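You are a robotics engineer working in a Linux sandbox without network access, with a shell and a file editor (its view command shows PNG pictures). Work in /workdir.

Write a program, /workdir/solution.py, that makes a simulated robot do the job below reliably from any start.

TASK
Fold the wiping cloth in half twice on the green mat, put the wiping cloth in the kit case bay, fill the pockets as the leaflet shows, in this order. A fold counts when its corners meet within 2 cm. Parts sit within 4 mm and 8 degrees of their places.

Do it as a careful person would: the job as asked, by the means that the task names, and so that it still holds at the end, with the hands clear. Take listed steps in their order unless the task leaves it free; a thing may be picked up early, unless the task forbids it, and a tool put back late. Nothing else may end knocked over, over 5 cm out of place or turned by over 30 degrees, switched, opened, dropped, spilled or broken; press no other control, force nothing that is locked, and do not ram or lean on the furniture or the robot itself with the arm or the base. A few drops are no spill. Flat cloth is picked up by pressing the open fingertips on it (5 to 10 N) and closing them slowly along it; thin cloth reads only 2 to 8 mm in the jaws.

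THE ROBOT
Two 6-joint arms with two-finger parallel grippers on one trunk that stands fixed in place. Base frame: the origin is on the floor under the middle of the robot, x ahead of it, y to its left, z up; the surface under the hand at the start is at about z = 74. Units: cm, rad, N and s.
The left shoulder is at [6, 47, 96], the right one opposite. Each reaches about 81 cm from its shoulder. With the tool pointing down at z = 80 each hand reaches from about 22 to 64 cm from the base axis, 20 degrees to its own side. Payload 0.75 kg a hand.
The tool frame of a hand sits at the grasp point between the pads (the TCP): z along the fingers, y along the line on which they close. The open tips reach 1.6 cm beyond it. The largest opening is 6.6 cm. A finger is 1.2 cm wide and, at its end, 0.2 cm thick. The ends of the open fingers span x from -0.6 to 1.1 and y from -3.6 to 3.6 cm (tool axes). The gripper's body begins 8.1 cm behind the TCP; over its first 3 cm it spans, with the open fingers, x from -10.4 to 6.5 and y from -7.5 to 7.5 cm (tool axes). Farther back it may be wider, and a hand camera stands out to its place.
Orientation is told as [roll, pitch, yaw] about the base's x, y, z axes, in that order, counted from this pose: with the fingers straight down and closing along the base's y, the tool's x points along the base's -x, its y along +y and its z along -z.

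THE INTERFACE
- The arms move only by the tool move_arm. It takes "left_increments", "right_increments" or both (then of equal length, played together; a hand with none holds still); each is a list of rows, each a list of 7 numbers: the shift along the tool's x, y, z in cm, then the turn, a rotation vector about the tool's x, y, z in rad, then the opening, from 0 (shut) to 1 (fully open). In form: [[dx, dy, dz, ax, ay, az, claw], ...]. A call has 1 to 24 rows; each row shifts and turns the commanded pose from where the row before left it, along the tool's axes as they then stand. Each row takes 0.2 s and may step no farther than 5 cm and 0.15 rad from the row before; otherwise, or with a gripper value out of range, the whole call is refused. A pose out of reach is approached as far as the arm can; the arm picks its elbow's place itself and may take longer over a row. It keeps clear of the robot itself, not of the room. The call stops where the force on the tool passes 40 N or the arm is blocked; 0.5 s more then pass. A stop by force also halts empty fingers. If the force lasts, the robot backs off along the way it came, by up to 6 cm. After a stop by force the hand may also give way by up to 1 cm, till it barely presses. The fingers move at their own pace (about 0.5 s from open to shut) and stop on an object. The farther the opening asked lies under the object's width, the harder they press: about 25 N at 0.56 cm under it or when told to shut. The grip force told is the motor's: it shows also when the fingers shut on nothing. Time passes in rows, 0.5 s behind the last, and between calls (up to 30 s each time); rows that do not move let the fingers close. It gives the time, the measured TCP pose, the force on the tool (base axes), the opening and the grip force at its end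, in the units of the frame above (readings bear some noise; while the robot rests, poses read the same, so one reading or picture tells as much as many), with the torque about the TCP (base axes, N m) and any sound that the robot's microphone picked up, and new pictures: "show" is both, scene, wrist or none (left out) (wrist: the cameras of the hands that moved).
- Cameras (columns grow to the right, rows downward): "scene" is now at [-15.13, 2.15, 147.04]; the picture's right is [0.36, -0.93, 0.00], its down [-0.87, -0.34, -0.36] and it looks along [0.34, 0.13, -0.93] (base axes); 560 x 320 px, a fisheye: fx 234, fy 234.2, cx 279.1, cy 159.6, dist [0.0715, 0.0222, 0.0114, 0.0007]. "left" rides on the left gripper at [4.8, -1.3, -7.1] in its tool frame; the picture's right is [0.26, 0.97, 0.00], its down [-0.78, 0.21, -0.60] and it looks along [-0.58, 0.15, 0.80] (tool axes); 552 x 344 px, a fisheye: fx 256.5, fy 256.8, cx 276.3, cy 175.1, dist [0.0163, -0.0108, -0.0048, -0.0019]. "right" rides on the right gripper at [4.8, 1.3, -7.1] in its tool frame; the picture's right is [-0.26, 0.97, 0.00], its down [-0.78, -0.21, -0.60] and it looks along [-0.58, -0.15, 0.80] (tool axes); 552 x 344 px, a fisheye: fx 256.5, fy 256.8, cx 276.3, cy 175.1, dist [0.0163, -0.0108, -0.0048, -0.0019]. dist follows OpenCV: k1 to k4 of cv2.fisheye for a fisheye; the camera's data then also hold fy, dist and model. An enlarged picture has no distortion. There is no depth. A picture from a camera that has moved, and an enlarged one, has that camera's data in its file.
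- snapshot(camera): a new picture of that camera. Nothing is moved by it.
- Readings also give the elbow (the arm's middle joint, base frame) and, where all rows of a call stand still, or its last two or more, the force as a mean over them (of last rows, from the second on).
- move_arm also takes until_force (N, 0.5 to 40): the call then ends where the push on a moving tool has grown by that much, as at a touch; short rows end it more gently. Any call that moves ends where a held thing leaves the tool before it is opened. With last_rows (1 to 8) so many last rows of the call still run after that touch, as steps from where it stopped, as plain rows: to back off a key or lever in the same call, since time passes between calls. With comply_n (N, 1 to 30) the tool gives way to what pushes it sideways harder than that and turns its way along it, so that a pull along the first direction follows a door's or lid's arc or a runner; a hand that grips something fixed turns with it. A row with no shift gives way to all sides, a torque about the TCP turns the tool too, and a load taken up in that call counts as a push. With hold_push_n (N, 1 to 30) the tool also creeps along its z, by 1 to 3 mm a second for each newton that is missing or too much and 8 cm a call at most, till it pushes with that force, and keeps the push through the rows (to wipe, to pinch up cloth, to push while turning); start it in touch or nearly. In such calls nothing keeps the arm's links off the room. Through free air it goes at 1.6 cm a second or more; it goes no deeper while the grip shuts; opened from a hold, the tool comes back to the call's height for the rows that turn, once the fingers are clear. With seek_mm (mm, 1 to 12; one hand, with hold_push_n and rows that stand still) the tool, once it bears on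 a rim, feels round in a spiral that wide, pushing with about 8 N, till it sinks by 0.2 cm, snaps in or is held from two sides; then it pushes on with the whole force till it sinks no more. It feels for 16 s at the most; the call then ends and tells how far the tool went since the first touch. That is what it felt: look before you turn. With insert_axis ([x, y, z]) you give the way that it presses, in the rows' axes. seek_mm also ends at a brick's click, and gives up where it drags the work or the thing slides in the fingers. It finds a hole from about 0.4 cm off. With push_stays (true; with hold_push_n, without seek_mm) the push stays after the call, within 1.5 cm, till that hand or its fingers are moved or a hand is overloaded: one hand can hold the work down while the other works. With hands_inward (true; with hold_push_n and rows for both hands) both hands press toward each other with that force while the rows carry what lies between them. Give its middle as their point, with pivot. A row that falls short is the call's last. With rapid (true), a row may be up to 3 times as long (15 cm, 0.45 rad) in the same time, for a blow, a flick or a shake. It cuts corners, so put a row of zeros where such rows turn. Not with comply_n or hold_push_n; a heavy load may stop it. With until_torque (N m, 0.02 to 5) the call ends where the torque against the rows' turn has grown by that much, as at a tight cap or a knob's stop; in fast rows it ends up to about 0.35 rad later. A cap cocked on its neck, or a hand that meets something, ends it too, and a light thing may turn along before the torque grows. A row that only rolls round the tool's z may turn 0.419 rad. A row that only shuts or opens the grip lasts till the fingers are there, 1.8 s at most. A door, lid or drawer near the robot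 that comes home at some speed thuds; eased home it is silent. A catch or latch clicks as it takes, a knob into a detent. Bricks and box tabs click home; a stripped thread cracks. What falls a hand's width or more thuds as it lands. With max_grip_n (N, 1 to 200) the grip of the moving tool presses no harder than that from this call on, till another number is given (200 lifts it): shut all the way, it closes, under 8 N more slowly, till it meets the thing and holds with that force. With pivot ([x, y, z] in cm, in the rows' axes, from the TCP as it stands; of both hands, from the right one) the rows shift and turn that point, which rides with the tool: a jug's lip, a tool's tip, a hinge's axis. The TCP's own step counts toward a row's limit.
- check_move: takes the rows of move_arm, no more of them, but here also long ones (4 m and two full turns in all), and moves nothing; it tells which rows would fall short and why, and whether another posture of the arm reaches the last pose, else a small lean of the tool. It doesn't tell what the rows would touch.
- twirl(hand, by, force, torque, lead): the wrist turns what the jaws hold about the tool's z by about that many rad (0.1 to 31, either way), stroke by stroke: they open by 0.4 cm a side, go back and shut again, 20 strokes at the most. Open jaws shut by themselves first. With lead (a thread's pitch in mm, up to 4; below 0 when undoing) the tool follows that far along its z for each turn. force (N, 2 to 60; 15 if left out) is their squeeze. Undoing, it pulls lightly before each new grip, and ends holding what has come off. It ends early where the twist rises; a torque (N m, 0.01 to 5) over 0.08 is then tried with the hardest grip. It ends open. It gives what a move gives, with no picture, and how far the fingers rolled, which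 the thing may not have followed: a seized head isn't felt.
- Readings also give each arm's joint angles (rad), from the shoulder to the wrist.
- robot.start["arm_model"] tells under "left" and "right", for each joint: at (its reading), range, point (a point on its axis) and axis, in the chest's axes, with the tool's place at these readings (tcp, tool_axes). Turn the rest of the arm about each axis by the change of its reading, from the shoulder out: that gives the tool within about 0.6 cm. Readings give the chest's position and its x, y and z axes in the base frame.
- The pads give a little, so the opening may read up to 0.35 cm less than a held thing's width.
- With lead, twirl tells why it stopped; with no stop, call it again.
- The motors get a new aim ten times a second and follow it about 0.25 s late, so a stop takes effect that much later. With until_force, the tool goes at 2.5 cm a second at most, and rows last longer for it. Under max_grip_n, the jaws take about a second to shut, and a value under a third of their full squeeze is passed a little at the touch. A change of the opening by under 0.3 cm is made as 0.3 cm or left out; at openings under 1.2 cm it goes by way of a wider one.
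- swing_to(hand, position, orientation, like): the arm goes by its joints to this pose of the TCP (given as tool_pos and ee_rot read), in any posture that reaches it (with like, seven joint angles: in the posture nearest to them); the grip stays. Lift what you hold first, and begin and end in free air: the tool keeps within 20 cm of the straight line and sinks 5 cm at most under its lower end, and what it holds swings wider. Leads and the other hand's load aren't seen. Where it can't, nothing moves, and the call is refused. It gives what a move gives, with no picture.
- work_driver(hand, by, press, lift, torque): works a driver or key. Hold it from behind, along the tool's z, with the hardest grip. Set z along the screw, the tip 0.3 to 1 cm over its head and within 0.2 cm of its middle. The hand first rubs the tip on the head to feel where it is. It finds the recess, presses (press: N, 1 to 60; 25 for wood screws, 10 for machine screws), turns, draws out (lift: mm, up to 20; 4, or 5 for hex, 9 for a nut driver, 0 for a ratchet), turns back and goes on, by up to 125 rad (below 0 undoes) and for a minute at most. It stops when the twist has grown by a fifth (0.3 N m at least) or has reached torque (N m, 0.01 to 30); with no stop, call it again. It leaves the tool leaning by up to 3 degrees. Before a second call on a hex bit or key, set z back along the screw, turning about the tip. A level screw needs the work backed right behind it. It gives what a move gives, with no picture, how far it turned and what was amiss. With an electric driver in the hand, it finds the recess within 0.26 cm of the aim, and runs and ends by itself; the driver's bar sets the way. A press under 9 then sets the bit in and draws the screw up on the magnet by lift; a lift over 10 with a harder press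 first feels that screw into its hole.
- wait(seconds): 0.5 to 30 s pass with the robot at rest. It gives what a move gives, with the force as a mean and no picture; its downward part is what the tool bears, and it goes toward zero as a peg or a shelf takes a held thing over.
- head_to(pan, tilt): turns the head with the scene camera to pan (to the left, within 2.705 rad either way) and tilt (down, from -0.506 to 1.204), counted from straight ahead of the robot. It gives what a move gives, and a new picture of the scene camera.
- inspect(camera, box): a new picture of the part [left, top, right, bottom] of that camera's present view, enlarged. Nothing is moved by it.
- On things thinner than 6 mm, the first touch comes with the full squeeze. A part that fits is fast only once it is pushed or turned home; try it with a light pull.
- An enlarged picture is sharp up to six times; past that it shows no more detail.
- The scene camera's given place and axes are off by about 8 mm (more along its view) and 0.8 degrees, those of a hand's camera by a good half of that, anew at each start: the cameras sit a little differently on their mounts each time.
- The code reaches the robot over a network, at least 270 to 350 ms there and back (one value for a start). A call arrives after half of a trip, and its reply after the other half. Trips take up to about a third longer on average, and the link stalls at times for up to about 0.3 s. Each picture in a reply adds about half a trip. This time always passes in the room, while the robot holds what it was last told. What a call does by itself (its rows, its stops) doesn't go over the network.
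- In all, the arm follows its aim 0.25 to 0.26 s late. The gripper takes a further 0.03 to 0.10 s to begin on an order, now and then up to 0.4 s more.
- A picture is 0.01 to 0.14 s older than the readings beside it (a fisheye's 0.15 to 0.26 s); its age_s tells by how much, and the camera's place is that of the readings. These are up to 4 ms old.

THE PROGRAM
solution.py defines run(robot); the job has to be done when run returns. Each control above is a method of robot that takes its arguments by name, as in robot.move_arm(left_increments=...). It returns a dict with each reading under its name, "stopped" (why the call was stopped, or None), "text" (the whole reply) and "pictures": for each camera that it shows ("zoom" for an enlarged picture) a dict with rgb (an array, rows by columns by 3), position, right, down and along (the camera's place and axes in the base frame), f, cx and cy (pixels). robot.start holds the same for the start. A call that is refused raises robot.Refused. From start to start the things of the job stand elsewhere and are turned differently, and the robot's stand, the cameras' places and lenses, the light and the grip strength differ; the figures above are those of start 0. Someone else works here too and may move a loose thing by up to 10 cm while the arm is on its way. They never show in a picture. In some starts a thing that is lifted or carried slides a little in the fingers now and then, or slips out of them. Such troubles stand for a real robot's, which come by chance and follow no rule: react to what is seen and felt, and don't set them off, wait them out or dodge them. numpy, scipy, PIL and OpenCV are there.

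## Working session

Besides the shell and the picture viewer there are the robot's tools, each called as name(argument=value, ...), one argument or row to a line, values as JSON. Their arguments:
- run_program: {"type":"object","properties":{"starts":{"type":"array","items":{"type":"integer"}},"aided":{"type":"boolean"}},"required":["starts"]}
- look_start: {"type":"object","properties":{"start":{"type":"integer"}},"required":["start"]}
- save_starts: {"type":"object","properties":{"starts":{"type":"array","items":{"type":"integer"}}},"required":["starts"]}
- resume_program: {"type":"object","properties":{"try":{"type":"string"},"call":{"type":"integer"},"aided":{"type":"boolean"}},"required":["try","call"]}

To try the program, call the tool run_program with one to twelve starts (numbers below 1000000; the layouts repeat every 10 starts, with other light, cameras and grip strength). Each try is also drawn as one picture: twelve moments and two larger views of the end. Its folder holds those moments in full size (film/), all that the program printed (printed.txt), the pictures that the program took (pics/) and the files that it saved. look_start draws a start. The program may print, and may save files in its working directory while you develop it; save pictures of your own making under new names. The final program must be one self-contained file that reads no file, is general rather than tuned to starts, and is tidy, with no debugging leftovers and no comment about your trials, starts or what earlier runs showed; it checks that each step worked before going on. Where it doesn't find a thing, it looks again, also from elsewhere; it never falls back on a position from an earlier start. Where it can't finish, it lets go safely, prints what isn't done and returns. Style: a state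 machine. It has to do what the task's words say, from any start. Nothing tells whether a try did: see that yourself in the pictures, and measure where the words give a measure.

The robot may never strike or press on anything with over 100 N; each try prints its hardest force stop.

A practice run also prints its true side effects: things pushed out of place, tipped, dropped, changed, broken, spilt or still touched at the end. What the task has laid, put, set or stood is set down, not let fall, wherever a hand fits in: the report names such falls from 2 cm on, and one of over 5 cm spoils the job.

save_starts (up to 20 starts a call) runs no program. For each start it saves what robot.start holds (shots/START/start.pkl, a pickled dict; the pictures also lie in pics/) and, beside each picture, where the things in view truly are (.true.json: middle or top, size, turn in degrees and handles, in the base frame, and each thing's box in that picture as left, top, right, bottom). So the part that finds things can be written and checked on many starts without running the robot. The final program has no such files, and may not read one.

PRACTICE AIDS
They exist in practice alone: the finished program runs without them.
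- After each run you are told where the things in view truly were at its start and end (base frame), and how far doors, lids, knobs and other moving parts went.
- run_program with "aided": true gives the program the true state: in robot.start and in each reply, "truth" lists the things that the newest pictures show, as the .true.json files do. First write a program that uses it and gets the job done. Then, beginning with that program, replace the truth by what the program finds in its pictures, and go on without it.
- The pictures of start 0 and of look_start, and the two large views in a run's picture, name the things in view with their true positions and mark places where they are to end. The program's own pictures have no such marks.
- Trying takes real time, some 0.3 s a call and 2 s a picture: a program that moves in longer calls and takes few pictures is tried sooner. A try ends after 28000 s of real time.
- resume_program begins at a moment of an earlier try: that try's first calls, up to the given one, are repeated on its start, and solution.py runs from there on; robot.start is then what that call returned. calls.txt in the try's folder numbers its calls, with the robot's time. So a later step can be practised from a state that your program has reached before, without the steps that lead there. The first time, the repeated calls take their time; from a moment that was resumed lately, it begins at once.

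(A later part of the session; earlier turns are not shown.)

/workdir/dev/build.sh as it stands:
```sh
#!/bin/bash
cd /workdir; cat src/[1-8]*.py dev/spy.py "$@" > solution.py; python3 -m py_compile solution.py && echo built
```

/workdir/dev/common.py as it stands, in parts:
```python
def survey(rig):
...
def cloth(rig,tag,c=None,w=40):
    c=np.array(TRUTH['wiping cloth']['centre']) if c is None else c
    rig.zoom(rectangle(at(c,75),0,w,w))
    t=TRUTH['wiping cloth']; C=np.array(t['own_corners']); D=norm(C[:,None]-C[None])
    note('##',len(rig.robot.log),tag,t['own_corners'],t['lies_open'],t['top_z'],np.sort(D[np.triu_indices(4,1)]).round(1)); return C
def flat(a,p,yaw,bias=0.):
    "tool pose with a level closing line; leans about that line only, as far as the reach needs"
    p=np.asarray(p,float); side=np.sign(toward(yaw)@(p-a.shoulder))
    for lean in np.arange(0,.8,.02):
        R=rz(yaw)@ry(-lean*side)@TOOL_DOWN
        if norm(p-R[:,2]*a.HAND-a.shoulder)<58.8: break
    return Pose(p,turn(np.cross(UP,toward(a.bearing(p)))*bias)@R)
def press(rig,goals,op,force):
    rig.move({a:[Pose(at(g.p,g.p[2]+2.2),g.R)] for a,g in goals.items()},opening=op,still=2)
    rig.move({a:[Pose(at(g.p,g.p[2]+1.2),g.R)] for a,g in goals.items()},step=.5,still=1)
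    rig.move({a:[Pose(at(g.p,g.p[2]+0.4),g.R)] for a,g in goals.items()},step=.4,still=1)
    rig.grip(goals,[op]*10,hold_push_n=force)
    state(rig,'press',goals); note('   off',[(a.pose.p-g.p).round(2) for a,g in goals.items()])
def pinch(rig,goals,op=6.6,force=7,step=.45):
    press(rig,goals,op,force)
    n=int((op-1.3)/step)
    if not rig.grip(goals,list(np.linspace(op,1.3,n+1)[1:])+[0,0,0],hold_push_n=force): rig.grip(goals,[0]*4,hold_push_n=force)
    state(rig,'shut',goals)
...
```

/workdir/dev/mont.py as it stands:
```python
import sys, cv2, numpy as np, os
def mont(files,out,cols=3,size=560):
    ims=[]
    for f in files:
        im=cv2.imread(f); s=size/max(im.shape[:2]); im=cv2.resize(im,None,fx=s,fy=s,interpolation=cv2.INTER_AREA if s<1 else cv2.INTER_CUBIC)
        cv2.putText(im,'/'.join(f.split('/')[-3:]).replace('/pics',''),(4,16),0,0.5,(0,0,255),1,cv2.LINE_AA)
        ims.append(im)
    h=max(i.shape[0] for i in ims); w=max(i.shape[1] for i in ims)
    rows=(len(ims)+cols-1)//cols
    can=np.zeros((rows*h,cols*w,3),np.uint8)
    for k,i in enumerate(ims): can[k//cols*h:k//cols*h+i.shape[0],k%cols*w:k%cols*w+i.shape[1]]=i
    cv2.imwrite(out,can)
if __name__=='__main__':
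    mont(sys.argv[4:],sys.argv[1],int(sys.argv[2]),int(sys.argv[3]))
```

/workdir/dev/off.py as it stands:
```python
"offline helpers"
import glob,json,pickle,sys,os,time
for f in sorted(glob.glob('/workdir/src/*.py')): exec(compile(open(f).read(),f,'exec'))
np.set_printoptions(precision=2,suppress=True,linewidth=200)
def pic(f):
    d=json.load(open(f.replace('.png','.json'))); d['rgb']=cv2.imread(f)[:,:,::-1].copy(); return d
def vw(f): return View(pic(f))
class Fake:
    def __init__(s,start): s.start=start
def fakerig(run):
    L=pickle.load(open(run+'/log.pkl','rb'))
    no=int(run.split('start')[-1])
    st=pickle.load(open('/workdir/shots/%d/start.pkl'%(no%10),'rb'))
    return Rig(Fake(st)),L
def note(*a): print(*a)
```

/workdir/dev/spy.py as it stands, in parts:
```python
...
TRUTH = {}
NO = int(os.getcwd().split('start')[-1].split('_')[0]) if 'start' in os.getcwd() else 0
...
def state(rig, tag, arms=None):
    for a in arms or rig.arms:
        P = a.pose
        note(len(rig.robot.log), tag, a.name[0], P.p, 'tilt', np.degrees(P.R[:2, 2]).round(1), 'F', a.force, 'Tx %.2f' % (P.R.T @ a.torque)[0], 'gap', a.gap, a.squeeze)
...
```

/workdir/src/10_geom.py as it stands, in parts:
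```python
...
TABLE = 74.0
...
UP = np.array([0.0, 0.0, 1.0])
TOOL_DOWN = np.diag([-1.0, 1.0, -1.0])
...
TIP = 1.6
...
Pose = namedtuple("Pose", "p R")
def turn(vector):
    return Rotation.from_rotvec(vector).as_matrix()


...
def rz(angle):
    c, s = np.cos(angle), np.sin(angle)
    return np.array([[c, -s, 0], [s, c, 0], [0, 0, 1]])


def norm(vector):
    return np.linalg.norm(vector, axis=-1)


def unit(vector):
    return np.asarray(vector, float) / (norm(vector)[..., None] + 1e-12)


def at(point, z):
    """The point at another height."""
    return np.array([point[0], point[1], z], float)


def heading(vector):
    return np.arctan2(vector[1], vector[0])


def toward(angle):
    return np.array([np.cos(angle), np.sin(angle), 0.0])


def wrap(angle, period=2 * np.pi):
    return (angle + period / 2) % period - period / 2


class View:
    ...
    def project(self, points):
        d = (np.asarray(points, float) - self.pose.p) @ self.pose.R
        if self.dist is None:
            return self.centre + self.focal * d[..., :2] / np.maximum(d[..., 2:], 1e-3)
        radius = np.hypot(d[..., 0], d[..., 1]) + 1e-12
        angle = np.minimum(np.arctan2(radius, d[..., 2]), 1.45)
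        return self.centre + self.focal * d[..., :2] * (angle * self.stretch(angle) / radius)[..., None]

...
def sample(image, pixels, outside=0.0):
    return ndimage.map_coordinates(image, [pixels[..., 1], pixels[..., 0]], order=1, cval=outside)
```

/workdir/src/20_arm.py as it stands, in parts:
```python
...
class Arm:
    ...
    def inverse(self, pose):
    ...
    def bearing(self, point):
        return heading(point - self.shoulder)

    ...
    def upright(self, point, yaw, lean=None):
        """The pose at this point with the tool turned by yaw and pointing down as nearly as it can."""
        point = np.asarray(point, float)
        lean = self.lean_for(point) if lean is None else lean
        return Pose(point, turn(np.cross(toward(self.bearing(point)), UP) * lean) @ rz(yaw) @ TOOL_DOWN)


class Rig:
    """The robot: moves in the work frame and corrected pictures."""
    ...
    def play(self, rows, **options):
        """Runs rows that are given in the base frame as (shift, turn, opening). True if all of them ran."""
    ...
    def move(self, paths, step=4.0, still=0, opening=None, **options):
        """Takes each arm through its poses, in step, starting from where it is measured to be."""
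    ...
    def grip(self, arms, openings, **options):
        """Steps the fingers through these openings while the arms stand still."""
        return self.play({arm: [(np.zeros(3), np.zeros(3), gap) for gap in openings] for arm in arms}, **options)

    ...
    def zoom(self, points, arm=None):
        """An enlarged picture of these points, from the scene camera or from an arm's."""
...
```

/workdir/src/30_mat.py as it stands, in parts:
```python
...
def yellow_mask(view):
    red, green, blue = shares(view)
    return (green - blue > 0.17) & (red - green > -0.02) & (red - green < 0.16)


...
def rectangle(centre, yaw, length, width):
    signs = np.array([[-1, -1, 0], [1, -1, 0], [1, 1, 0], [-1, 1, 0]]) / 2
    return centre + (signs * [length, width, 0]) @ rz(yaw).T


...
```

View /workdir/view/m.png

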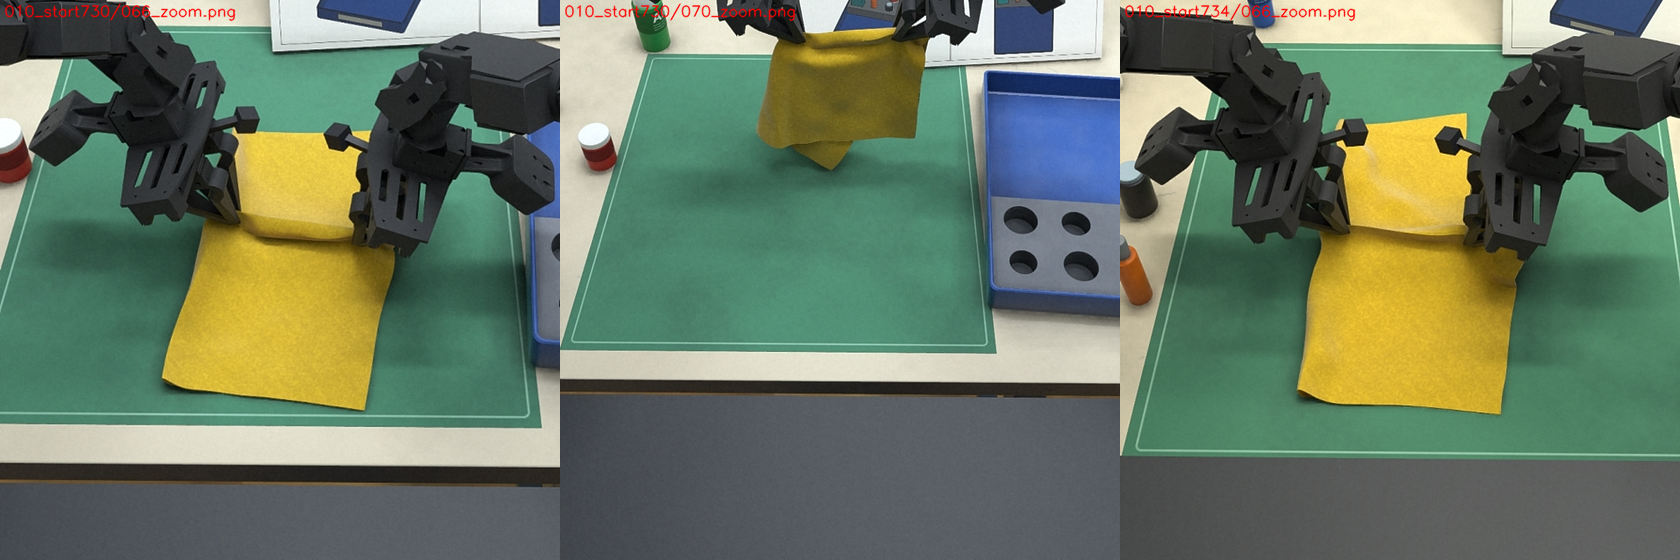

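```bash
cd /workdir && cat > dev/prim.py <<'EOF'
LIM=np.array([[-3.05,3.05],[-1.8,1.22],[.04,3.1],[-3.05,3.05],[-1.83,2.19],[-3.05,3.05]])
def margin(a,g):
    q=a.inverse(g); return min((q-LIM[:,0]).min(),(LIM[:,1]-q).min(),(60.3-norm(g.p-g.R[:,2]*a.HAND-a.shoulder))/10)
def reachy(a,p,R,axis=None):
    "adds the least lean that brings p in reach, mostly about the tool's closing line"
    p=np.asarray(p,float); b=toward(a.bearing(p)); y=unit(R[:,1]*[1,1,0]); d=unit(b-.7*y*(b@y))
    for lean in np.arange(0,1.1,.02):
        Q=turn(np.cross(d,UP)*lean)@R
        if norm(p-Q[:,2]*a.HAND-a.shoulder)<58.8: break
    return Pose(p,Q)
def tipped(tip,R): return Pose(tip-R[:,2]*TIP,R)
def tip_pose(a,tip,R): return tipped(tip,reachy(a,tip-R[:,2]*TIP,R).R)
def tip_of(a): return a.pose.p+a.pose.R[:,2]*TIP
def tilt(n,t): return turn(np.cross(n,UP)*t)
def edge_pinch(rig,a,e,n,yaw,op,force,thick,margin=.8,pinned=1):
    mid=at(e+n*(op/2-margin),TABLE+thick/2); R=flat(a,mid+UP*TIP+n*op/2*0,yaw).R
    R2=flat(a,mid+UP*TIP+n*op/2,yaw).R
    if R2[2,2]>R[2,2]: R=R2
    G={a:tipped(mid,tilt(n,thick/op+.01)@R)}; g=G[a]
    rig.move({a:[Pose(at(g.p,83),g.R)]},opening=op)
    press(rig,G,op,force)
    k=int((op-1.3)/.45); gaps=list(np.linspace(op,1.3,k+1))+[0,0,0]
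    rows={a:[(n*(g0-g1)/2*pinned,np.zeros(3),g1) for g0,g1 in zip(gaps,gaps[1:])]}
    if not rig.play(rows,hold_push_n=force): rig.grip([a],[0]*4,hold_push_n=force)
    state(rig,'shut',G); D=(tip_of(a)-e)@n; note('   depth %.2f'%D); return D
def scan(rig,c,n,lo,hi,z=74.3,w=30):
    im=rig.zoom(rectangle(at(c,75),0,w,w)); s=np.arange(lo,hi,.05); y=sample(yellow_mask(im).astype(float),im.project(at(c,z)+s[:,None]*n))>.5
    return s[y][[0,-1]]
def fold1(rig,mat,alpha,op=4.3,force=6):
    L,R=rig.arms
    C=cloth(rig,'start'); C[:,2]=75.8
    near={a:C[np.argmax(a.side*C[:,1]-C[:,0])] for a in rig.arms}; far={a:C[np.argmax(a.side*C[:,1]+C[:,0])] for a in rig.arms}
    M={a:(near[a]+far[a])/2 for a in rig.arms}; u=unit(M[L]-M[R]); d=np.cross(u,UP); yaw={a:heading(d)-1.571*a.side for a in rig.arms}
    P={a:flat(a,M[a]-u*a.side*2.0-d*.15,yaw[a],.008) for a in M}
    rig.move({a:[Pose(at(g.p,84),g.R)] for a,g in P.items()},opening=op)
    pinch(rig,P,op,force,.6)
    m=np.mean([g.p for g in P.values()],0); off={a:(P[a].p-m)*[1,1,0]*.99 for a in P}; yaw_to=-alpha-heading(d)
    def pose(p,h,t=1): return {a:reachy(a,at(p+rz(yaw_to*t)@off[a],75.8+h),rz(yaw_to*t+yaw[a])@TOOL_DOWN) for a in P}
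    def path(*ps): return {a:[p[a] for p in ps] for a in P}
    H=16.2-op/2; d=toward(-alpha); end=at([max(40,mat[0]-5),min(mat[1]+1,6)],0)+d*8
    rig.move(path(pose(m,5,0)),step=1.5,still=1); state(rig,'LIFT',P)
    if min(a.gap for a in P)<.1: return False
    cloth(rig,'lifted1')
    s=end-d*(H+5)
    rig.move(path(pose(m,H+4,0)),step=2)
    rig.move(path(*[pose(m+(s-m)*t,H+4,t) for t in np.linspace(0,1,5)]),step=2,still=3); state(rig,'hang',P)
    cloth(rig,'hang1',end-d*(H/2),50)
    rig.move(path(pose(end-d*(H+3.5),H+.8),pose(end-d*(H-2),H-2.5),pose(end-d*(H/2),H/2),pose(end-d*2,2.5),pose(end,1.0)),step=1.2,still=1); state(rig,'laid',P)
    rig.grip(P,[1.5,1.5])
    rig.move(path(pose(end+d*2.5,1.2),pose(end+d*3,9)),step=1.5)
    rig.move({a:[a.upright([36,33*a.side,98],-.8)] for a in rig.arms})
    return True
EOF
cat > dev/e9.py <<'EOF'
def fold2_path(L,e1,n,yaw,D,length,lean_end,over=0.):
    r=length/2-D; hinge=e1+n*length/2; out=[]
    for t in np.linspace(0,1,9)[1:]:
        tip=at(hinge-n*(r+over*t)*np.cos(t*np.pi),74.5+t*1.1+(r-2.0)*np.sin(t*np.pi))
        out.append(tip_pose(L,tip,tilt(n,np.interp(t,[0,.2,.5,.9],[0,.35,0,-lean_end]))@rz(yaw)@TOOL_DOWN))
    return out
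def main(robot):
    rig=Rig(robot); mat=survey(rig); L,R=rig.arms; v=NO//10%10; alpha=.7
    rig.move({a:[a.upright([34,33*a.side,98],-1.57*a.side)] for a in rig.arms})
    if not fold1(rig,mat,alpha): return
    C=cloth(rig,'fold1')
    l=C[np.argsort(C[:,1])]; e2,e1=l[:2].mean(0),l[2:].mean(0); n=unit(e2-e1); d=np.cross(UP,n); c=(e1+e2)/2+d*8.1
    lo,hi=scan(rig,c,n,-20,20,w=44); note('ends',lo,hi); e1=c+n*lo; yaw=heading(d)
    op,le=[(4.5,0),(5.5,.5),(4.5,.5),(5.5,0)][v%4]; note('VAR',op,le)
    D=edge_pinch(rig,L,e1,n,yaw,op,7,.3)
    P=fold2_path(L,e1,n,yaw,D,hi-lo,le)
    rig.move({L:P[:4]},step=1.5,still=2); state(rig,'LIFT',[L]); cloth(rig,'up2',c)
    rig.move({L:P[4:7]},step=1.2,still=1); rig.move({L:P[7:]},step=.7,still=1); state(rig,'laid',[L]); cloth(rig,'laid2',c+n*8,30)
    rig.grip([L],[2,2]); g=P[-1]
    rig.move({L:[Pose(g.p+n*4+UP*.4,g.R),Pose(g.p+n*4.5+UP*8,g.R)]},step=1.2)
    rig.move({L:[L.upright([36,33,98],0)]})
    C=cloth(rig,'fold2',c+n*8,30); c=c+n*8
    bay=TRUTH['kit case bay']; B=np.array(bay['top']); k=B-TRUTH['kit case']['centre']; ax=unit(np.cross(UP,k*[1,1,0]))
    t=NO//100%3; note('VAR3',t); out=[n,d,-n][t]
    lo,hi=scan(rig,c,out,-12,12,z=74.6); e=c+out*hi
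    yaw=wrap(heading(out)+1.571-.8,np.pi)+.8
    D=edge_pinch(rig,R,e,-out,yaw,5.5,8,.6 if t==0 else .9,margin=.9); H=hi-lo-D
    to=min([ax,-ax],key=lambda x:abs(wrap(yaw+wrap(heading(x)-heading(out))-.4))); dy=wrap(heading(to)-heading(out)); m=tip_of(R)
    def pose(p,h,t=1,lean=0): return tip_pose(R,at(p,74.8+h),rz(dy*t)@tilt(out,-lean)@rz(yaw)@TOOL_DOWN)
    end=B+to*(8-D); s=end-to*(H+3.5)
    rig.move({R:[pose(m,3,0,.3),pose(m-out*3,H*.7,0,.2),pose(m-out*5,H+7,0)]},step=1.5,still=2); state(rig,'LIFT',[R]); cloth(rig,'hang3',c,40)
    rig.move({R:[pose(m-out*5+(s-m+out*5)*t,H+7,t) for t in np.linspace(0,1,5)]},step=2.5,still=3); cloth(rig,'over',B,40)
    rig.move({R:[pose(s,H+1),pose(end-to*(H-2),H-2.5,1,.1),pose(end-to*H/2,H/2,1,.3),pose(end-to*2,2.7,1,.4),pose(end,1.3,1,.4)]},step=1.2,still=1); state(rig,'laid',[R]); cloth(rig,'laid3',B,36)
    rig.grip([R],[2.2,2.2])
    rig.move({R:[pose(end+to*3.5,2,1,.4),pose(end+to*4.5,10,1,.4)]},step=1.2)
    rig.move({R:[R.upright([25,-55,102],0)]}); cloth(rig,'bay',B,36)
EOF
cat > /tmp/k.py <<'EOF'
exec(open('/workdir/dev/off.py').read())
for f in ('common','prim','e9'): exec(open('/workdir/dev/%s.py'%f).read())
rig,_=fakerig('/workdir/runs/011_start101'); L,R=rig.arms
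ln=lambda g:int(np.degrees(np.arccos(-g.R[2,2])))
for mat in ([48.5,0],[48.5,10],[43.5,5]):
    alpha=.7; d=toward(-alpha); u=np.cross(UP,d); c=at([max(40,mat[0]-5),min(mat[1]+1,6)],0); end=c+d*8
    print(mat,'corners',(rectangle(c,-alpha,16.2,32.3)-at(mat,0))[:,:2].ravel(), 'hang',c-d*9.5+u*16-at(mat,0),c-d*9.5-u*16-at(mat,0))
    for a in rig.arms:
        G=[reachy(a,at(p+u*14*a.side,z),rz(-alpha-1.571*a.side)@TOOL_DOWN) for p,z in ((end-d*19,94),(end-d*7,83),(end,76.8),(end+d*3,85))]
        print(a.name,[(round(margin(a,g),2),ln(g)) for g in G])
    G=fold2_path(L,c+u*16,-u,-alpha,4,32.3,.5); print('f2',[(round(margin(L,g),2),ln(g)) for g in G])
    c2=c-u*8
    for out in (-u,d,u):
        yaw=wrap(heading(out)+1.571-.8,np.pi)+.8; g=flat(R,at(c2+out*4,76),yaw); print('t',round(margin(R,g),2),ln(g),round(yaw,2),end='; ')
    print()
EOF
python3 /tmp/k.py | sed 's/np.float64//g'
```

```text
[48.5, 0] corners [-21.6   -6.13  -9.21 -16.57  11.6    8.13  -0.79  18.57] hang [-1.96 19.36  0.  ] [-22.57  -5.12   0.  ]
left [((0.78), 0), ((0.17), 3), ((0.08), 22), ((0.15), 33)]
right [((0.74), 0), ((0.66), 0), ((0.53), 0), ((0.67), 0)]
f2 [((0.16), 12), ((0.19), 16), ((0.19), 8), ((0.16), 4), ((0.18), 13), ((0.21), 24), ((0.15), 36), ((0.08), 39)]
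t 0.47 0 -0.7; t 0.35 0 0.87; t 0.19 0 -0.7; 
[48.5, 10] corners [-21.6  -11.13  -9.21 -21.57  11.6    3.13  -0.79  13.57] hang [-1.96 14.36  0.  ] [-22.57 -10.12   0.  ]
left [((0.88), 0), ((0.32), 0), ((0.11), 14), ((0.17), 25)]
right [((0.41), 0), ((0.54), 0), ((0.43), 0), ((0.56), 0)]
f2 [((0.3), 12), ((0.35), 16), ((0.41), 8), ((0.37), 0), ((0.23), 8), ((0.19), 18), ((0.15), 27), ((0.1), 30)]
t 0.35 0 -0.7; t 0.2 0 0.87; t -0.25 44 -0.7; 
[43.5, 5] corners [-20.1   -6.13  -7.71 -16.57  13.1    8.13   0.71  18.57] hang [-0.46 19.36  0.  ] [-21.07  -5.12   0.  ]
left [((0.95), 0), ((0.44), 0), ((0.11), 5), ((0.16), 16)]
right [((0.52), 0), ((0.6), 0), ((0.5), 0), ((0.64), 0)]
f2 [((0.42), 12), ((0.47), 16), ((0.52), 8), ((0.5), 0), ((0.4), 8), ((0.19), 17), ((0.14), 26), ((0.09), 29)]
t 0.41 0 -0.7; t 0.29 0 0.87; t 0.09 5 -0.7; 
```

```bash
cd /workdir && dev/build.sh dev/common.py dev/prim.py dev/e9.py
```

```text
built
```

run_program(
  starts=[301,313,324,435,457,262,278,420],
  aided=true,
)

```text
start 301: the program ran to its end; ended at 159 s after 75 calls; force stops 0; side effects: none; picture: runs/012_start301/film.png
truly, at the start (base frame, cm): wiping cloth middle [48.6, -0.1, 74.1], its own corners [[30.6, 15.4, 74.1], [33.3, -16.9, 74.1], [65.5, -14.9, 74.1], [62.9, 17.3, 74.1]], 100% lying open; green mat top [48.5, 0.0, 74.0], turned -90.0 degrees; kit case bay top [41.4, -34.6, 74.4], turned -110.0 degrees; kit case middle [46.9, -36.6, 76.0], turned -110.0 degrees; air duster can middle [58.2, 45.7, 78.8], turned 67.0 degrees; swab tube middle [27.5, 26.1, 78.2], turned 12.0 degrees; solvent bottle middle [38.4, 38.1, 78.2], turned -166.0 degrees; grease stick middle [49.1, 36.4, 77.7], turned -159.0 degrees; wipes box middle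 [48.0, 29.0, 76.9], turned 17.0 degrees; ferrule cleaner middle [68.4, 27.1, 78.0], turned -70.0 degrees; eye loupe middle [55.3, 38.1, 76.5], turned -148.0 degrees; dust cap pot middle [63.0, 27.2, 76.5], turned -57.0 degrees
truly, at the end (base frame, cm): wiping cloth middle [40.0, -6.4, 74.7], its own corners [[27.1, -10.5, 74.1], [30.3, -5.3, 74.3], [30.1, -6.4, 74.1], [41.7, -7.3, 74.5]], 28% lying open; green mat top [48.5, 0.0, 74.0], turned -90.0 degrees; kit case bay top [41.9, -30.3, 74.4], turned -115.0 degrees; kit case middle [47.2, -32.9, 76.0], turned -115.0 degrees; swab tube middle [27.5, 26.1, 78.2], turned 12.0 degrees; solvent bottle middle [38.4, 38.1, 78.2], turned -166.0 degrees; grease stick middle [49.1, 36.4, 77.7], turned -159.0 degrees; wipes box middle [48.0, 29.0, 76.9], turned 17.0 degrees; ferrule cleaner middle [68.4, 27.1, 78.0], turned -70.0 degrees; eye loupe middle [55.3, 38.1, 76.5], turned -148.0 degrees; dust cap pot middle [63.0, 27.2, 76.5], turned -57.0 degrees; black coax jumper middle [34.1, -59.0, 74.3]; black coax plug middle [42.7, -56.6, 74.7], turned 86.0 degrees; black coax plug middle [42.7, -61.4, 74.7], turned 85.0 degrees; yellow coax plug middle [50.3, -56.6, 74.7], turned -93.0 degrees; yellow coax plug middle [50.3, -61.4, 74.7], turned -91.0 degrees

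start 313: the program ran to its end; ended at 145 s after 74 calls; force stops 0; side effects: none; picture: runs/012_start313/film.png
truly, at the start (base frame, cm): wiping cloth middle [39.8, 6.1, 74.1], its own corners [[24.3, 23.9, 74.1], [22.4, -8.4, 74.1], [54.5, -10.9, 74.1], [56.5, 21.3, 74.1]], 100% lying open; green mat top [43.5, 5.0, 74.0], turned -90.0 degrees; kit case bay top [40.2, -36.2, 74.4], turned -89.0 degrees; kit case middle [46.1, -36.2, 76.0], turned -89.0 degrees; air duster can middle [51.9, 37.9, 78.8], turned -20.0 degrees; swab tube middle [30.0, 34.2, 78.2], turned 108.0 degrees; solvent bottle middle [65.4, 30.3, 78.2], turned 106.0 degrees; grease stick middle [59.5, 32.1, 77.7], turned -95.0 degrees; wipes box middle [35.9, 50.6, 76.9], turned -119.0 degrees; ferrule cleaner middle [23.8, 36.1, 78.0], turned 35.0 degrees; eye loupe middle [42.4, 40.3, 76.5], turned 45.0 degrees; dust cap pot middle [68.0, 43.3, 76.5], turned 7.0 degrees
truly, at the end (base frame, cm): wiping cloth middle [39.9, -32.1, 75.1], its own corners [[30.3, -30.4, 75.1], [32.2, -39.9, 74.5], [32.0, -37.2, 74.7], [30.3, -31.4, 78.4]], 29% lying open; green mat top [43.5, 5.0, 74.0], turned -90.0 degrees; kit case bay top [40.2, -36.2, 74.4], turned -89.0 degrees; kit case middle [46.1, -36.2, 76.0], turned -89.0 degrees; air duster can middle [51.9, 37.9, 78.8], turned -20.0 degrees; swab tube middle [30.0, 34.2, 78.2], turned 108.0 degrees; solvent bottle middle [65.4, 30.3, 78.2], turned 106.0 degrees; grease stick middle [59.5, 32.1, 77.7], turned -95.0 degrees; wipes box middle [35.9, 50.6, 76.9], turned -119.0 degrees; ferrule cleaner middle [23.8, 36.1, 78.0], turned 35.0 degrees; eye loupe middle [42.4, 40.3, 76.5], turned 45.0 degrees; dust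 cap pot middle [68.0, 43.3, 76.5], turned 7.0 degrees; black coax jumper middle [29.1, -54.0, 74.3]; black coax plug middle [37.7, -56.4, 74.7], turned 85.0 degrees; black coax plug middle [37.7, -51.6, 74.7], turned 86.0 degrees; yellow coax plug middle [45.3, -56.4, 74.7], turned -91.0 degrees

start 324: the program ran to its end; ended at 154 s after 75 calls; force stops 0; side effects: none; picture: runs/012_start324/film.png
truly, at the start (base frame, cm): wiping cloth middle [47.5, 5.6, 74.1], its own corners [[28.6, 19.7, 74.1], [33.4, -12.2, 74.1], [65.4, -8.0, 74.4], [60.6, 23.9, 74.1]], 100% lying open; green mat top [43.5, 5.0, 74.0], turned -90.0 degrees; kit case bay top [45.4, -33.8, 74.4], turned 98.0 degrees; kit case middle [39.5, -34.6, 76.0], turned 98.0 degrees; air duster can middle [30.9, 41.7, 78.8], turned 116.0 degrees; swab tube middle [68.8, 23.4, 78.2], turned -51.0 degrees; solvent bottle middle [59.4, 37.6, 78.2], turned 132.0 degrees; grease stick middle [23.5, 36.2, 77.7], turned 58.0 degrees; wipes box middle [29.0, 33.7, 76.9], turned -107.0 degrees; ferrule cleaner middle [35.6, 28.7, 78.0], turned -95.0 degrees; eye loupe middle [44.8, 30.7, 76.5], turned 34.0 degrees; dust cap pot middle [52.9, 41.4, 76.5], turned 78.0 degrees
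truly, at the end (base frame, cm): wiping cloth middle [35.4, 0.6, 74.8], its own corners [[24.3, 4.5, 74.1], [24.6, 2.1, 74.1], [23.2, -1.1, 74.2], [33.4, 11.9, 74.1]], 35% lying open; green mat top [43.5, 5.0, 74.0], turned -90.0 degrees; kit case bay top [45.8, -29.6, 74.4], turned 102.0 degrees; kit case middle [40.1, -30.9, 76.0], turned 102.0 degrees; air duster can middle [30.9, 41.7, 78.8], turned 116.0 degrees; swab tube middle [68.8, 23.4, 78.2], turned -51.0 degrees; solvent bottle middle [59.4, 37.6, 78.2], turned 132.0 degrees; grease stick middle [23.5, 36.2, 77.7], turned 58.0 degrees; wipes box middle [29.0, 33.7, 76.9], turned -107.0 degrees; ferrule cleaner middle [35.6, 28.7, 78.0], turned -95.0 degrees; eye loupe middle [44.8, 30.7, 76.5], turned 34.0 degrees; dust cap pot middle [52.9, 41.4, 76.5], turned 78.0 degrees; black coax jumper middle [29.1, -54.0, 74.3]; black coax plug middle [37.7, -56.4, 74.7], turned 85.0 degrees; black coax plug middle [37.7, -51.6, 74.7], turned 86.0 degrees; yellow coax plug middle [45.3, -56.4, 74.7], turned -91.0 degrees

start 435: the program ran to its end; ended at 157 s after 74 calls; force stops 0; side effects: none; picture: runs/012_start435/film.png
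truly, at the start (base frame, cm): wiping cloth middle [51.0, 3.8, 74.1], its own corners [[34.1, 20.3, 74.1], [34.7, -12.0, 74.1], [67.0, -12.0, 74.1], [66.4, 20.3, 74.1]], 100% lying open; green mat top [48.5, 0.0, 74.0], turned -90.0 degrees; kit case bay top [45.5, -30.7, 74.4], turned -175.0 degrees; kit case middle [46.0, -36.5, 76.0], turned -175.0 degrees; air duster can middle [63.5, 35.6, 78.8], turned 47.0 degrees; swab tube middle [46.2, 27.2, 78.2], turned -122.0 degrees; solvent bottle middle [68.9, 28.1, 78.2], turned 156.0 degrees; grease stick middle [70.5, 36.7, 77.7], turned -84.0 degrees; wipes box middle [50.7, 36.4, 76.9], turned 174.0 degrees; ferrule cleaner middle [32.7, 40.3, 78.0], turned -67.0 degrees; eye loupe middle [73.7, 21.3, 76.5], turned -116.0 degrees; dust cap pot middle [35.1, 29.7, 76.5], turned 148.0 degrees
truly, at the end (base frame, cm): wiping cloth middle [43.2, -29.7, 75.9], its own corners [[42.6, -40.8, 77.5], [36.5, -37.2, 74.5], [40.6, -38.7, 74.5], [31.2, -27.0, 78.3]], 27% lying open; green mat top [48.5, 0.0, 74.0], turned -90.0 degrees; kit case bay top [45.5, -30.7, 74.4], turned -175.0 degrees; kit case middle [46.0, -36.5, 76.0], turned -175.0 degrees; air duster can middle [63.5, 35.6, 78.8], turned 47.0 degrees; swab tube middle [46.2, 27.2, 78.2], turned -122.0 degrees; solvent bottle middle [68.9, 28.1, 78.2], turned 156.0 degrees; grease stick middle [70.5, 36.7, 77.7], turned -84.0 degrees; wipes box middle [50.7, 36.4, 76.9], turned 174.0 degrees; ferrule cleaner middle [32.7, 40.3, 78.0], turned -67.0 degrees; eye loupe middle [73.7, 21.3, 76.5], turned -116.0 degrees; dust cap pot middle [35.1, 29.7, 76.5], turned 148.0 degrees; black coax jumper middle [34.1, -59.0, 74.3]; black coax plug middle [42.7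, -56.6, 74.7], turned 86.0 degrees; black coax plug middle [42.7, -61.4, 74.7], turned 85.0 degrees; yellow coax plug middle [50.3, -56.6, 74.7], turned -93.0 degrees

start 457: the program ran to its end; ended at 148 s after 74 calls; force stops 0; side effects: none; picture: runs/012_start457/film.png
truly, at the start (base frame, cm): wiping cloth middle [43.6, 4.9, 74.1], its own corners [[25.6, 20.3, 74.1], [28.3, -11.9, 74.1], [60.5, -9.9, 74.1], [57.9, 22.3, 74.1]], 100% lying open; green mat top [43.5, 5.0, 74.0], turned -90.0 degrees; kit case bay top [32.6, -28.9, 74.4], turned -83.0 degrees; kit case middle [38.4, -28.1, 76.0], turned -83.0 degrees; air duster can middle [67.7, 31.7, 78.8], turned 178.0 degrees; swab tube middle [55.0, 39.2, 78.2], turned 94.0 degrees; solvent bottle middle [62.0, 41.6, 78.2], turned -97.0 degrees; grease stick middle [45.6, 43.5, 77.7], turned -135.0 degrees; wipes box middle [23.9, 32.2, 76.9], turned 119.0 degrees; ferrule cleaner middle [22.7, 38.9, 78.0], turned 66.0 degrees; eye loupe middle [36.2, 40.8, 76.5], turned 111.0 degrees; dust cap pot middle [40.4, 29.4, 76.5], turned 153.0 degrees
truly, at the end (base frame, cm): wiping cloth middle [32.5, -26.9, 75.2], its own corners [[23.8, -17.6, 74.6], [27.9, -18.3, 74.7], [27.0, -18.5, 74.5], [26.1, -19.0, 74.9]], 27% lying open; green mat top [43.5, 5.0, 74.0], turned -90.0 degrees; kit case bay top [32.6, -28.9, 74.4], turned -83.0 degrees; kit case middle [38.4, -28.1, 76.0], turned -83.0 degrees; air duster can middle [67.7, 31.7, 78.8], turned 178.0 degrees; swab tube middle [55.0, 39.2, 78.2], turned 94.0 degrees; solvent bottle middle [62.0, 41.6, 78.2], turned -97.0 degrees; grease stick middle [45.6, 43.5, 77.7], turned -135.0 degrees; wipes box middle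 [23.9, 32.2, 76.9], turned 119.0 degrees; ferrule cleaner middle [22.7, 38.9, 78.0], turned 66.0 degrees; eye loupe middle [36.2, 40.8, 76.5], turned 111.0 degrees; dust cap pot middle [40.4, 29.4, 76.5], turned 153.0 degrees; black coax jumper middle [29.1, -54.0, 74.3]; black coax plug middle [37.7, -56.4, 74.7], turned 85.0 degrees; black coax plug middle [37.7, -51.6, 74.7], turned 86.0 degrees; yellow coax plug middle [45.3, -56.4, 74.7], turned -91.0 degrees

start 262: the program ran to its end; ended at 158 s after 73 calls; force stops 0; side effects: none; picture: runs/012_start262/film.png
truly, at the start (base frame, cm): wiping cloth middle [46.5, 2.5, 74.1], its own corners [[28.0, 17.2, 74.1], [31.8, -14.9, 74.1], [63.9, -11.6, 74.1], [60.1, 20.4, 74.1]], 100% lying open; green mat top [48.5, 0.0, 74.0], turned -90.0 degrees; kit case bay top [45.9, -32.7, 74.4], turned -87.0 degrees; kit case middle [51.8, -32.4, 76.0], turned -87.0 degrees; air duster can middle [33.8, 42.9, 78.8], turned 108.0 degrees; swab tube middle [44.9, 26.8, 78.2], turned 20.0 degrees; solvent bottle middle [50.8, 31.5, 78.2], turned 27.0 degrees; grease stick middle [67.6, 42.3, 77.7], turned 81.0 degrees; wipes box middle [47.7, 41.4, 76.9], turned -134.0 degrees; ferrule cleaner middle [68.7, 27.5, 78.0], turned 110.0 degrees; eye loupe middle [54.2, 44.1, 76.5], turned -32.0 degrees; dust cap pot middle [31.1, 31.9, 76.5], turned -146.0 degrees
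truly, at the end (base frame, cm): wiping cloth middle [40.2, -4.7, 74.8], its own corners [[34.3, 1.5, 74.9], [31.2, -0.3, 74.3], [30.6, -1.6, 74.1], [39.3, -4.8, 74.7]], 26% lying open; green mat top [48.5, 0.0, 74.0], turned -90.0 degrees; kit case bay top [45.9, -32.7, 74.4], turned -87.0 degrees; kit case middle [51.8, -32.4, 76.0], turned -87.0 degrees; air duster can middle [33.8, 42.9, 78.8], turned 108.0 degrees; swab tube middle [44.9, 26.8, 78.2], turned 20.0 degrees; solvent bottle middle [50.8, 31.5, 78.2], turned 27.0 degrees; wipes box middle [47.7, 41.4, 76.9], turned -134.0 degrees; ferrule cleaner middle [68.7, 27.5, 78.0], turned 110.0 degrees; dust cap pot middle [31.1, 31.9, 76.5], turned -146.0 degrees; black coax jumper middle [34.1, -59.0, 74.3]; black coax plug middle [42.7, -56.6, 74.7], turned 86.0 degrees; black coax plug middle [42.7, -61.4, 74.7], turned 85.0 degrees; yellow coax plug middle [50.3, -56.6, 74.7], turned -93.0 degrees; yellow coax plug middle [50.3, -61.4, 74.7], turned -91.0 degrees; aerial board middle [40.0, -85.0, 76.1], turned -90.0 degrees

start 278: the program ran to its end; ended at 154 s after 75 calls; force stops 0; side effects: none; picture: runs/012_start278/film.png
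truly, at the start (base frame, cm): wiping cloth middle [48.6, -0.1, 74.1], its own corners [[30.6, 15.4, 74.1], [33.3, -16.9, 74.1], [65.5, -14.9, 74.1], [62.9, 17.3, 74.1]], 100% lying open; green mat top [48.5, 0.0, 74.0], turned -90.0 degrees; kit case bay top [41.8, -32.9, 74.4], turned -96.0 degrees; kit case middle [47.6, -33.5, 76.0], turned -96.0 degrees; air duster can middle [44.8, 29.6, 78.8], turned 157.0 degrees; swab tube middle [57.2, 37.9, 78.2], turned 38.0 degrees; solvent bottle middle [71.9, 23.9, 78.2], turned -29.0 degrees; grease stick middle [65.0, 27.1, 77.7], turned -102.0 degrees; wipes box middle [45.1, 46.9, 76.9], turned 16.0 degrees; ferrule cleaner middle [29.2, 33.0, 78.0], turned -178.0 degrees; eye loupe middle [36.5, 38.9, 76.5], turned -155.0 degrees; dust cap pot middle [29.9, 27.2, 76.5], turned 41.0 degrees
truly, at the end (base frame, cm): wiping cloth middle [43.3, -31.3, 74.9], its own corners [[52.1, -21.6, 77.0], [49.2, -25.9, 74.6], [49.1, -26.3, 74.5], [50.8, -21.8, 75.9]], 32% lying open; green mat top [48.5, 0.0, 74.0], turned -90.0 degrees; kit case bay top [41.8, -32.9, 74.4], turned -96.0 degrees; kit case middle [47.6, -33.5, 76.0], turned -96.0 degrees; air duster can middle [44.8, 29.6, 78.8], turned 157.0 degrees; swab tube middle [57.2, 37.9, 78.2], turned 38.0 degrees; solvent bottle middle [71.9, 23.9, 78.2], turned -29.0 degrees; grease stick middle [65.0, 27.1, 77.7], turned -102.0 degrees; wipes box middle [45.1, 46.9, 76.9], turned 16.0 degrees; ferrule cleaner middle [29.2, 33.0, 78.0], turned -178.0 degrees; eye loupe middle [36.5, 38.9, 76.5], turned -155.0 degrees; dust cap pot middle [29.9, 27.2, 76.5], turned 41.0 degrees; black coax jumper middle [34.1, -59.0, 74.3]; black coax plug middle [42.7,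 -56.6, 74.7], turned 86.0 degrees; black coax plug middle [42.7, -61.4, 74.7], turned 85.0 degrees; yellow coax plug middle [50.3, -56.6, 74.7], turned -93.0 degrees

start 420: the program ran to its end; ended at 154 s after 74 calls; force stops 0; side effects: none; picture: runs/012_start420/film.png
truly, at the start (base frame, cm): wiping cloth middle [48.6, 9.9, 74.1], its own corners [[30.6, 25.3, 74.1], [33.3, -6.9, 74.1], [65.5, -4.9, 74.1], [62.9, 27.3, 74.1]], 100% lying open; green mat top [48.5, 10.0, 74.0], turned -90.0 degrees; kit case bay top [52.5, -25.8, 74.4], turned 86.0 degrees; kit case middle [46.6, -25.3, 76.0], turned 86.0 degrees; air duster can middle [72.6, 31.2, 78.8], turned -16.0 degrees; swab tube middle [32.3, 37.9, 78.2], turned -21.0 degrees; solvent bottle middle [58.7, 54.7, 78.2], turned -72.0 degrees; grease stick middle [49.1, 57.6, 77.7], turned 135.0 degrees; wipes box middle [37.7, 56.0, 76.9], turned -66.0 degrees; ferrule cleaner middle [59.5, 42.1, 78.0], turned 2.0 degrees; eye loupe middle [31.7, 58.3, 76.5], turned 137.0 degrees; dust cap pot middle [51.2, 33.6, 76.5], turned 147.0 degrees; leaflet middle [77.6, -9.1, 87.3], turned -85.0 degrees
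truly, at the end (base frame, cm): wiping cloth middle [54.1, -24.2, 75.2], its own corners [[50.5, -15.6, 74.5], [55.4, -16.3, 79.6], [55.4, -16.1, 78.9], [55.0, -18.6, 75.1]], 24% lying open; green mat top [48.5, 10.0, 74.0], turned -90.0 degrees; kit case bay top [52.6, -28.1, 74.4], turned 85.0 degrees; kit case middle [46.7, -27.6, 76.0], turned 85.0 degrees; air duster can middle [72.6, 31.2, 78.8], turned -16.0 degrees; swab tube middle [32.3, 37.9, 78.2], turned -21.0 degrees; grease stick middle [49.1, 57.6, 77.7], turned 135.0 degrees; wipes box middle [37.7, 56.0, 76.9], turned -66.0 degrees; ferrule cleaner middle [59.5, 42.1, 78.0], turned 2.0 degrees; eye loupe middle [31.7, 58.3, 76.5], turned 137.0 degrees; dust cap pot middle [51.2, 33.6, 76.5], turned 147.0 degrees; black coax jumper middle [34.1, -49.0, 74.3]; black coax plug middle [42.7, -51.4, 74.7], turned 85.0 degrees; black coax plug middle [42.7, -46.6, 74.7], turned 86.0 degrees; aerial board middle [40.0, -75.0, 76.1], turned -90.0 degrees; yellow coax plug middle [50.3, -51.4, 74.7], turned -91.0 degrees
```

```bash
cd /workdir && cat > dev/sum.sh <<'EOF'
#!/bin/bash
# usage: sum.sh run pattern
for d in /workdir/runs/$1_*; do echo -n "== ${d##*start} "; grep -E "$2" $d/log.txt | sed -E 's/^[0-9]+ LIFT (.) .*gap/\1/; s/^[0-9]+ press (.) .*tilt/  \1 tilt/; s/array//g; s/np.float64//g; s/\[\[.*\]\] //; s/## [0-9]+ /| /; s/ +/ /g' | cut -c1-${3:-70} | tr '\n' ' '; echo; done
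EOF
dev/sum.sh 012 "VAR|## .*(fold|bay|laid2)|!!|LIFT|depth"; python3 dev/mont.py view/m.png 6 320 $(for s in 301 313 324 457; do ls runs/012_start$s/pics/*zoom.png | tail -n +7 | head -3;  ls runs/012_start$s/pics/*zoom.png | tail -n 4 | sed -n '1p;3,4p'; done)
```

```text
== 262 l 0.23 33.2 r 0.23 32.9 | fold1 0.54 75.8 [ 0.9 1. 31.8 32.4 32.5 33.1] VAR 4.5 0.5  depth 3.07 l 0.23 32.9 | laid2 0.25 81.7 [ 1.4 5.6 5.6 6.1 10.5 10.6]  !! 54 move_arm None ['left hand out of reach, approached as far as th | fold2 0.25 77.8 [1.4 3.6 4.8 8.6 9.7 9.8] VAR3 2  !! 58 move_arm None ['right hand out of reach, approached as far as t  !! 59 move_arm None ['right hand out of reach, approached as far as t  !! 60 move_arm None ['right hand out of reach, approached as far as t  !! 61 move_arm None ['right hand out of reach, approached as far as t  depth 7.92 r 0.0 26.4 | bay 0.26 77.7 [1.4 3.6 4.9 8. 9.3 9.3] 
== 278  !! 29 move_arm stopped in row 3 (right hand): the held thing left the l 0.19 32.8 r 0.19 33.5 | fold1 0.52 75.4 [ 0.7 10.9 27.5 27.6 32.2 32.5] VAR 5.5 0  depth 3.54 l 0.25 33.5 | laid2 0.22 78.6 [ 0.7 2.5 10.5 10.8 11. 11.1] | fold2 0.25 77.9 [0.8 2.3 7. 7.1 7.3 7.7] VAR3 2  !! 59 move_arm None ['right hand out of reach, approached as far as t  !! 60 move_arm None ['right hand out of reach, approached as far as t  !! 61 move_arm None ['right hand out of reach, approached as far as t  !! 62 move_arm None ['right hand out of reach, approached as far as t  depth 4.96 r 0.43 3.8 | bay 0.32 77.0 [0.4 1.7 4.6 5. 5.7 6.1] 
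== 301 l 0.22 33.0 r 0.22 33.0 | fold1 0.54 75.7 [ 0.9 1.2 31.6 32.3 32.5 33.2] VAR 4.5 0  depth 2.80 l 0.26 7.3 | laid2 0.25 78.6 [ 1.1 4.4 5.2 8.5 11.3 11.4] | fold2 0.29 77.1 [ 1.1 5.1 6.2 11.6 11.7 15. ] VAR3 0  !! 58 move_arm None ['right hand out of reach, approached as far as t  !! 59 move_arm None ['right hand out of reach, approached as far as t  !! 60 move_arm None ['right hand out of reach, approached as far as t  !! 61 move_arm None ['right hand out of reach, approached as far as t  depth -2.07  !! 64 move_arm None ['right hand out of reach, approached as far as t r 0.0 25.8  !! 66 move_arm None ['right hand out of reach, approached as far as t | bay 0.28 78.3 [ 1.1 5.1 6.1 11.6 11.6 15. ] 
== 313 l 0.23 26.0 r 0.26 6.0 | fold1 0.54 75.5 [ 1. 1.1 31.6 32.4 32.4 33.2] VAR 5.5 0.5  depth 4.29 l 0.29 4.7 | laid2 0.27 78.7 [1.1 4.6 5.2 8.7 8.9 9.5]  !! 54 move_arm None ['left hand out of reach, approached as far as th | fold2 0.28 77.3 [ 1.1 3.4 7. 8. 9.4 10.3] VAR3 0  depth 4.73 r 0.32 26.0 | bay 0.29 79.7 [2.7 3.4 7. 7.1 9.5 9.7] 
== 324 l 0.28 3.3 r 0.17 22.7 | fold1 0.54 76.0 [ 3. 3.4 29.5 32.3 32.5 35.2] VAR 4.5 0.5  depth 3.05 l 0.21 22.8 | laid2 0.34 77.7 [ 3.5 4.8 5.6 13.1 13.1 16.4]  !! 54 move_arm None ['left hand out of reach, approached as far as th | fold2 0.35 78.5 [ 2.4 3.5 5.7 11.7 13.2 16.5] VAR3 0  !! 58 move_arm None ['right hand out of reach, approached as far as t  !! 59 move_arm None ['right hand out of reach, approached as far as t  !! 60 move_arm None ['right hand out of reach, approached as far as t  !! 61 move_arm None ['right hand out of reach, approached as far as t  depth -2.31  !! 64 move_arm None ['right hand out of reach, approached as far as t r 0.0 16.4  !! 66 move_arm None ['right hand out of reach, approached as far as t | bay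 0.35 78.5 [ 2.4 3.5 5.7 11.7 13.2 16.5] 
== 420 l 0.22 33.5 r 0.22 32.9 | fold1 0.53 75.9 [ 1.2 1.4 31.4 32.3 32.4 33.3] VAR 4.5 0.5  depth 2.95 l 0.25 11.0 | laid2 0.24 78.7 [1.4 2.4 3.1 3.5 5.7 5.9]  !! 54 move_arm None ['left hand out of reach, approached as far as th | fold2 0.24 77.7 [0.7 1.4 2.1 7.2 7.3 8. ] VAR3 1  depth 4.26 r 0.28 33.2 | bay 0.24 79.6 [0.7 4.6 5.1 5.4 6.6 7.1] 
== 435 l 0.29 3.6 r 0.29 4.3 | fold1 0.55 76.7 [ 3.2 3.5 29.2 32.3 32.4 35.4] VAR 5.5 0  depth 4.36 l 0.22 30.6 | laid2 0.35 77.9 [ 3.2 6.6 9.3 14.2 19.3 22.5] | fold2 0.36 77.8 [ 3.3 5.7 8.4 19.1 22.4 26.5] VAR3 1  depth 4.24 r 0.4 4.5 | bay 0.27 80.6 [ 4.2 4.4 7.7 12.1 15.5 17.9] 
== 457 l 0.28 4.3 r 0.24 33.6 | fold1 0.54 75.6 [ 0.9 1.2 31.5 32.3 32.4 33.1] VAR 5.5 0.5  depth 4.13 l 0.24 33.0 | laid2 0.25 80.5 [0.9 4.7 5.5 6.2 9.3 9.7]  !! 54 move_arm None ['left hand out of reach, approached as far as th | fold2 0.26 78.0 [0.9 4.1 5.9 6.6 8.3 8.7] VAR3 1  depth 4.40 r 0.35 3.6 | bay 0.27 77.8 [0.9 1.1 1.9 2.7 3.3 4.2] 
```

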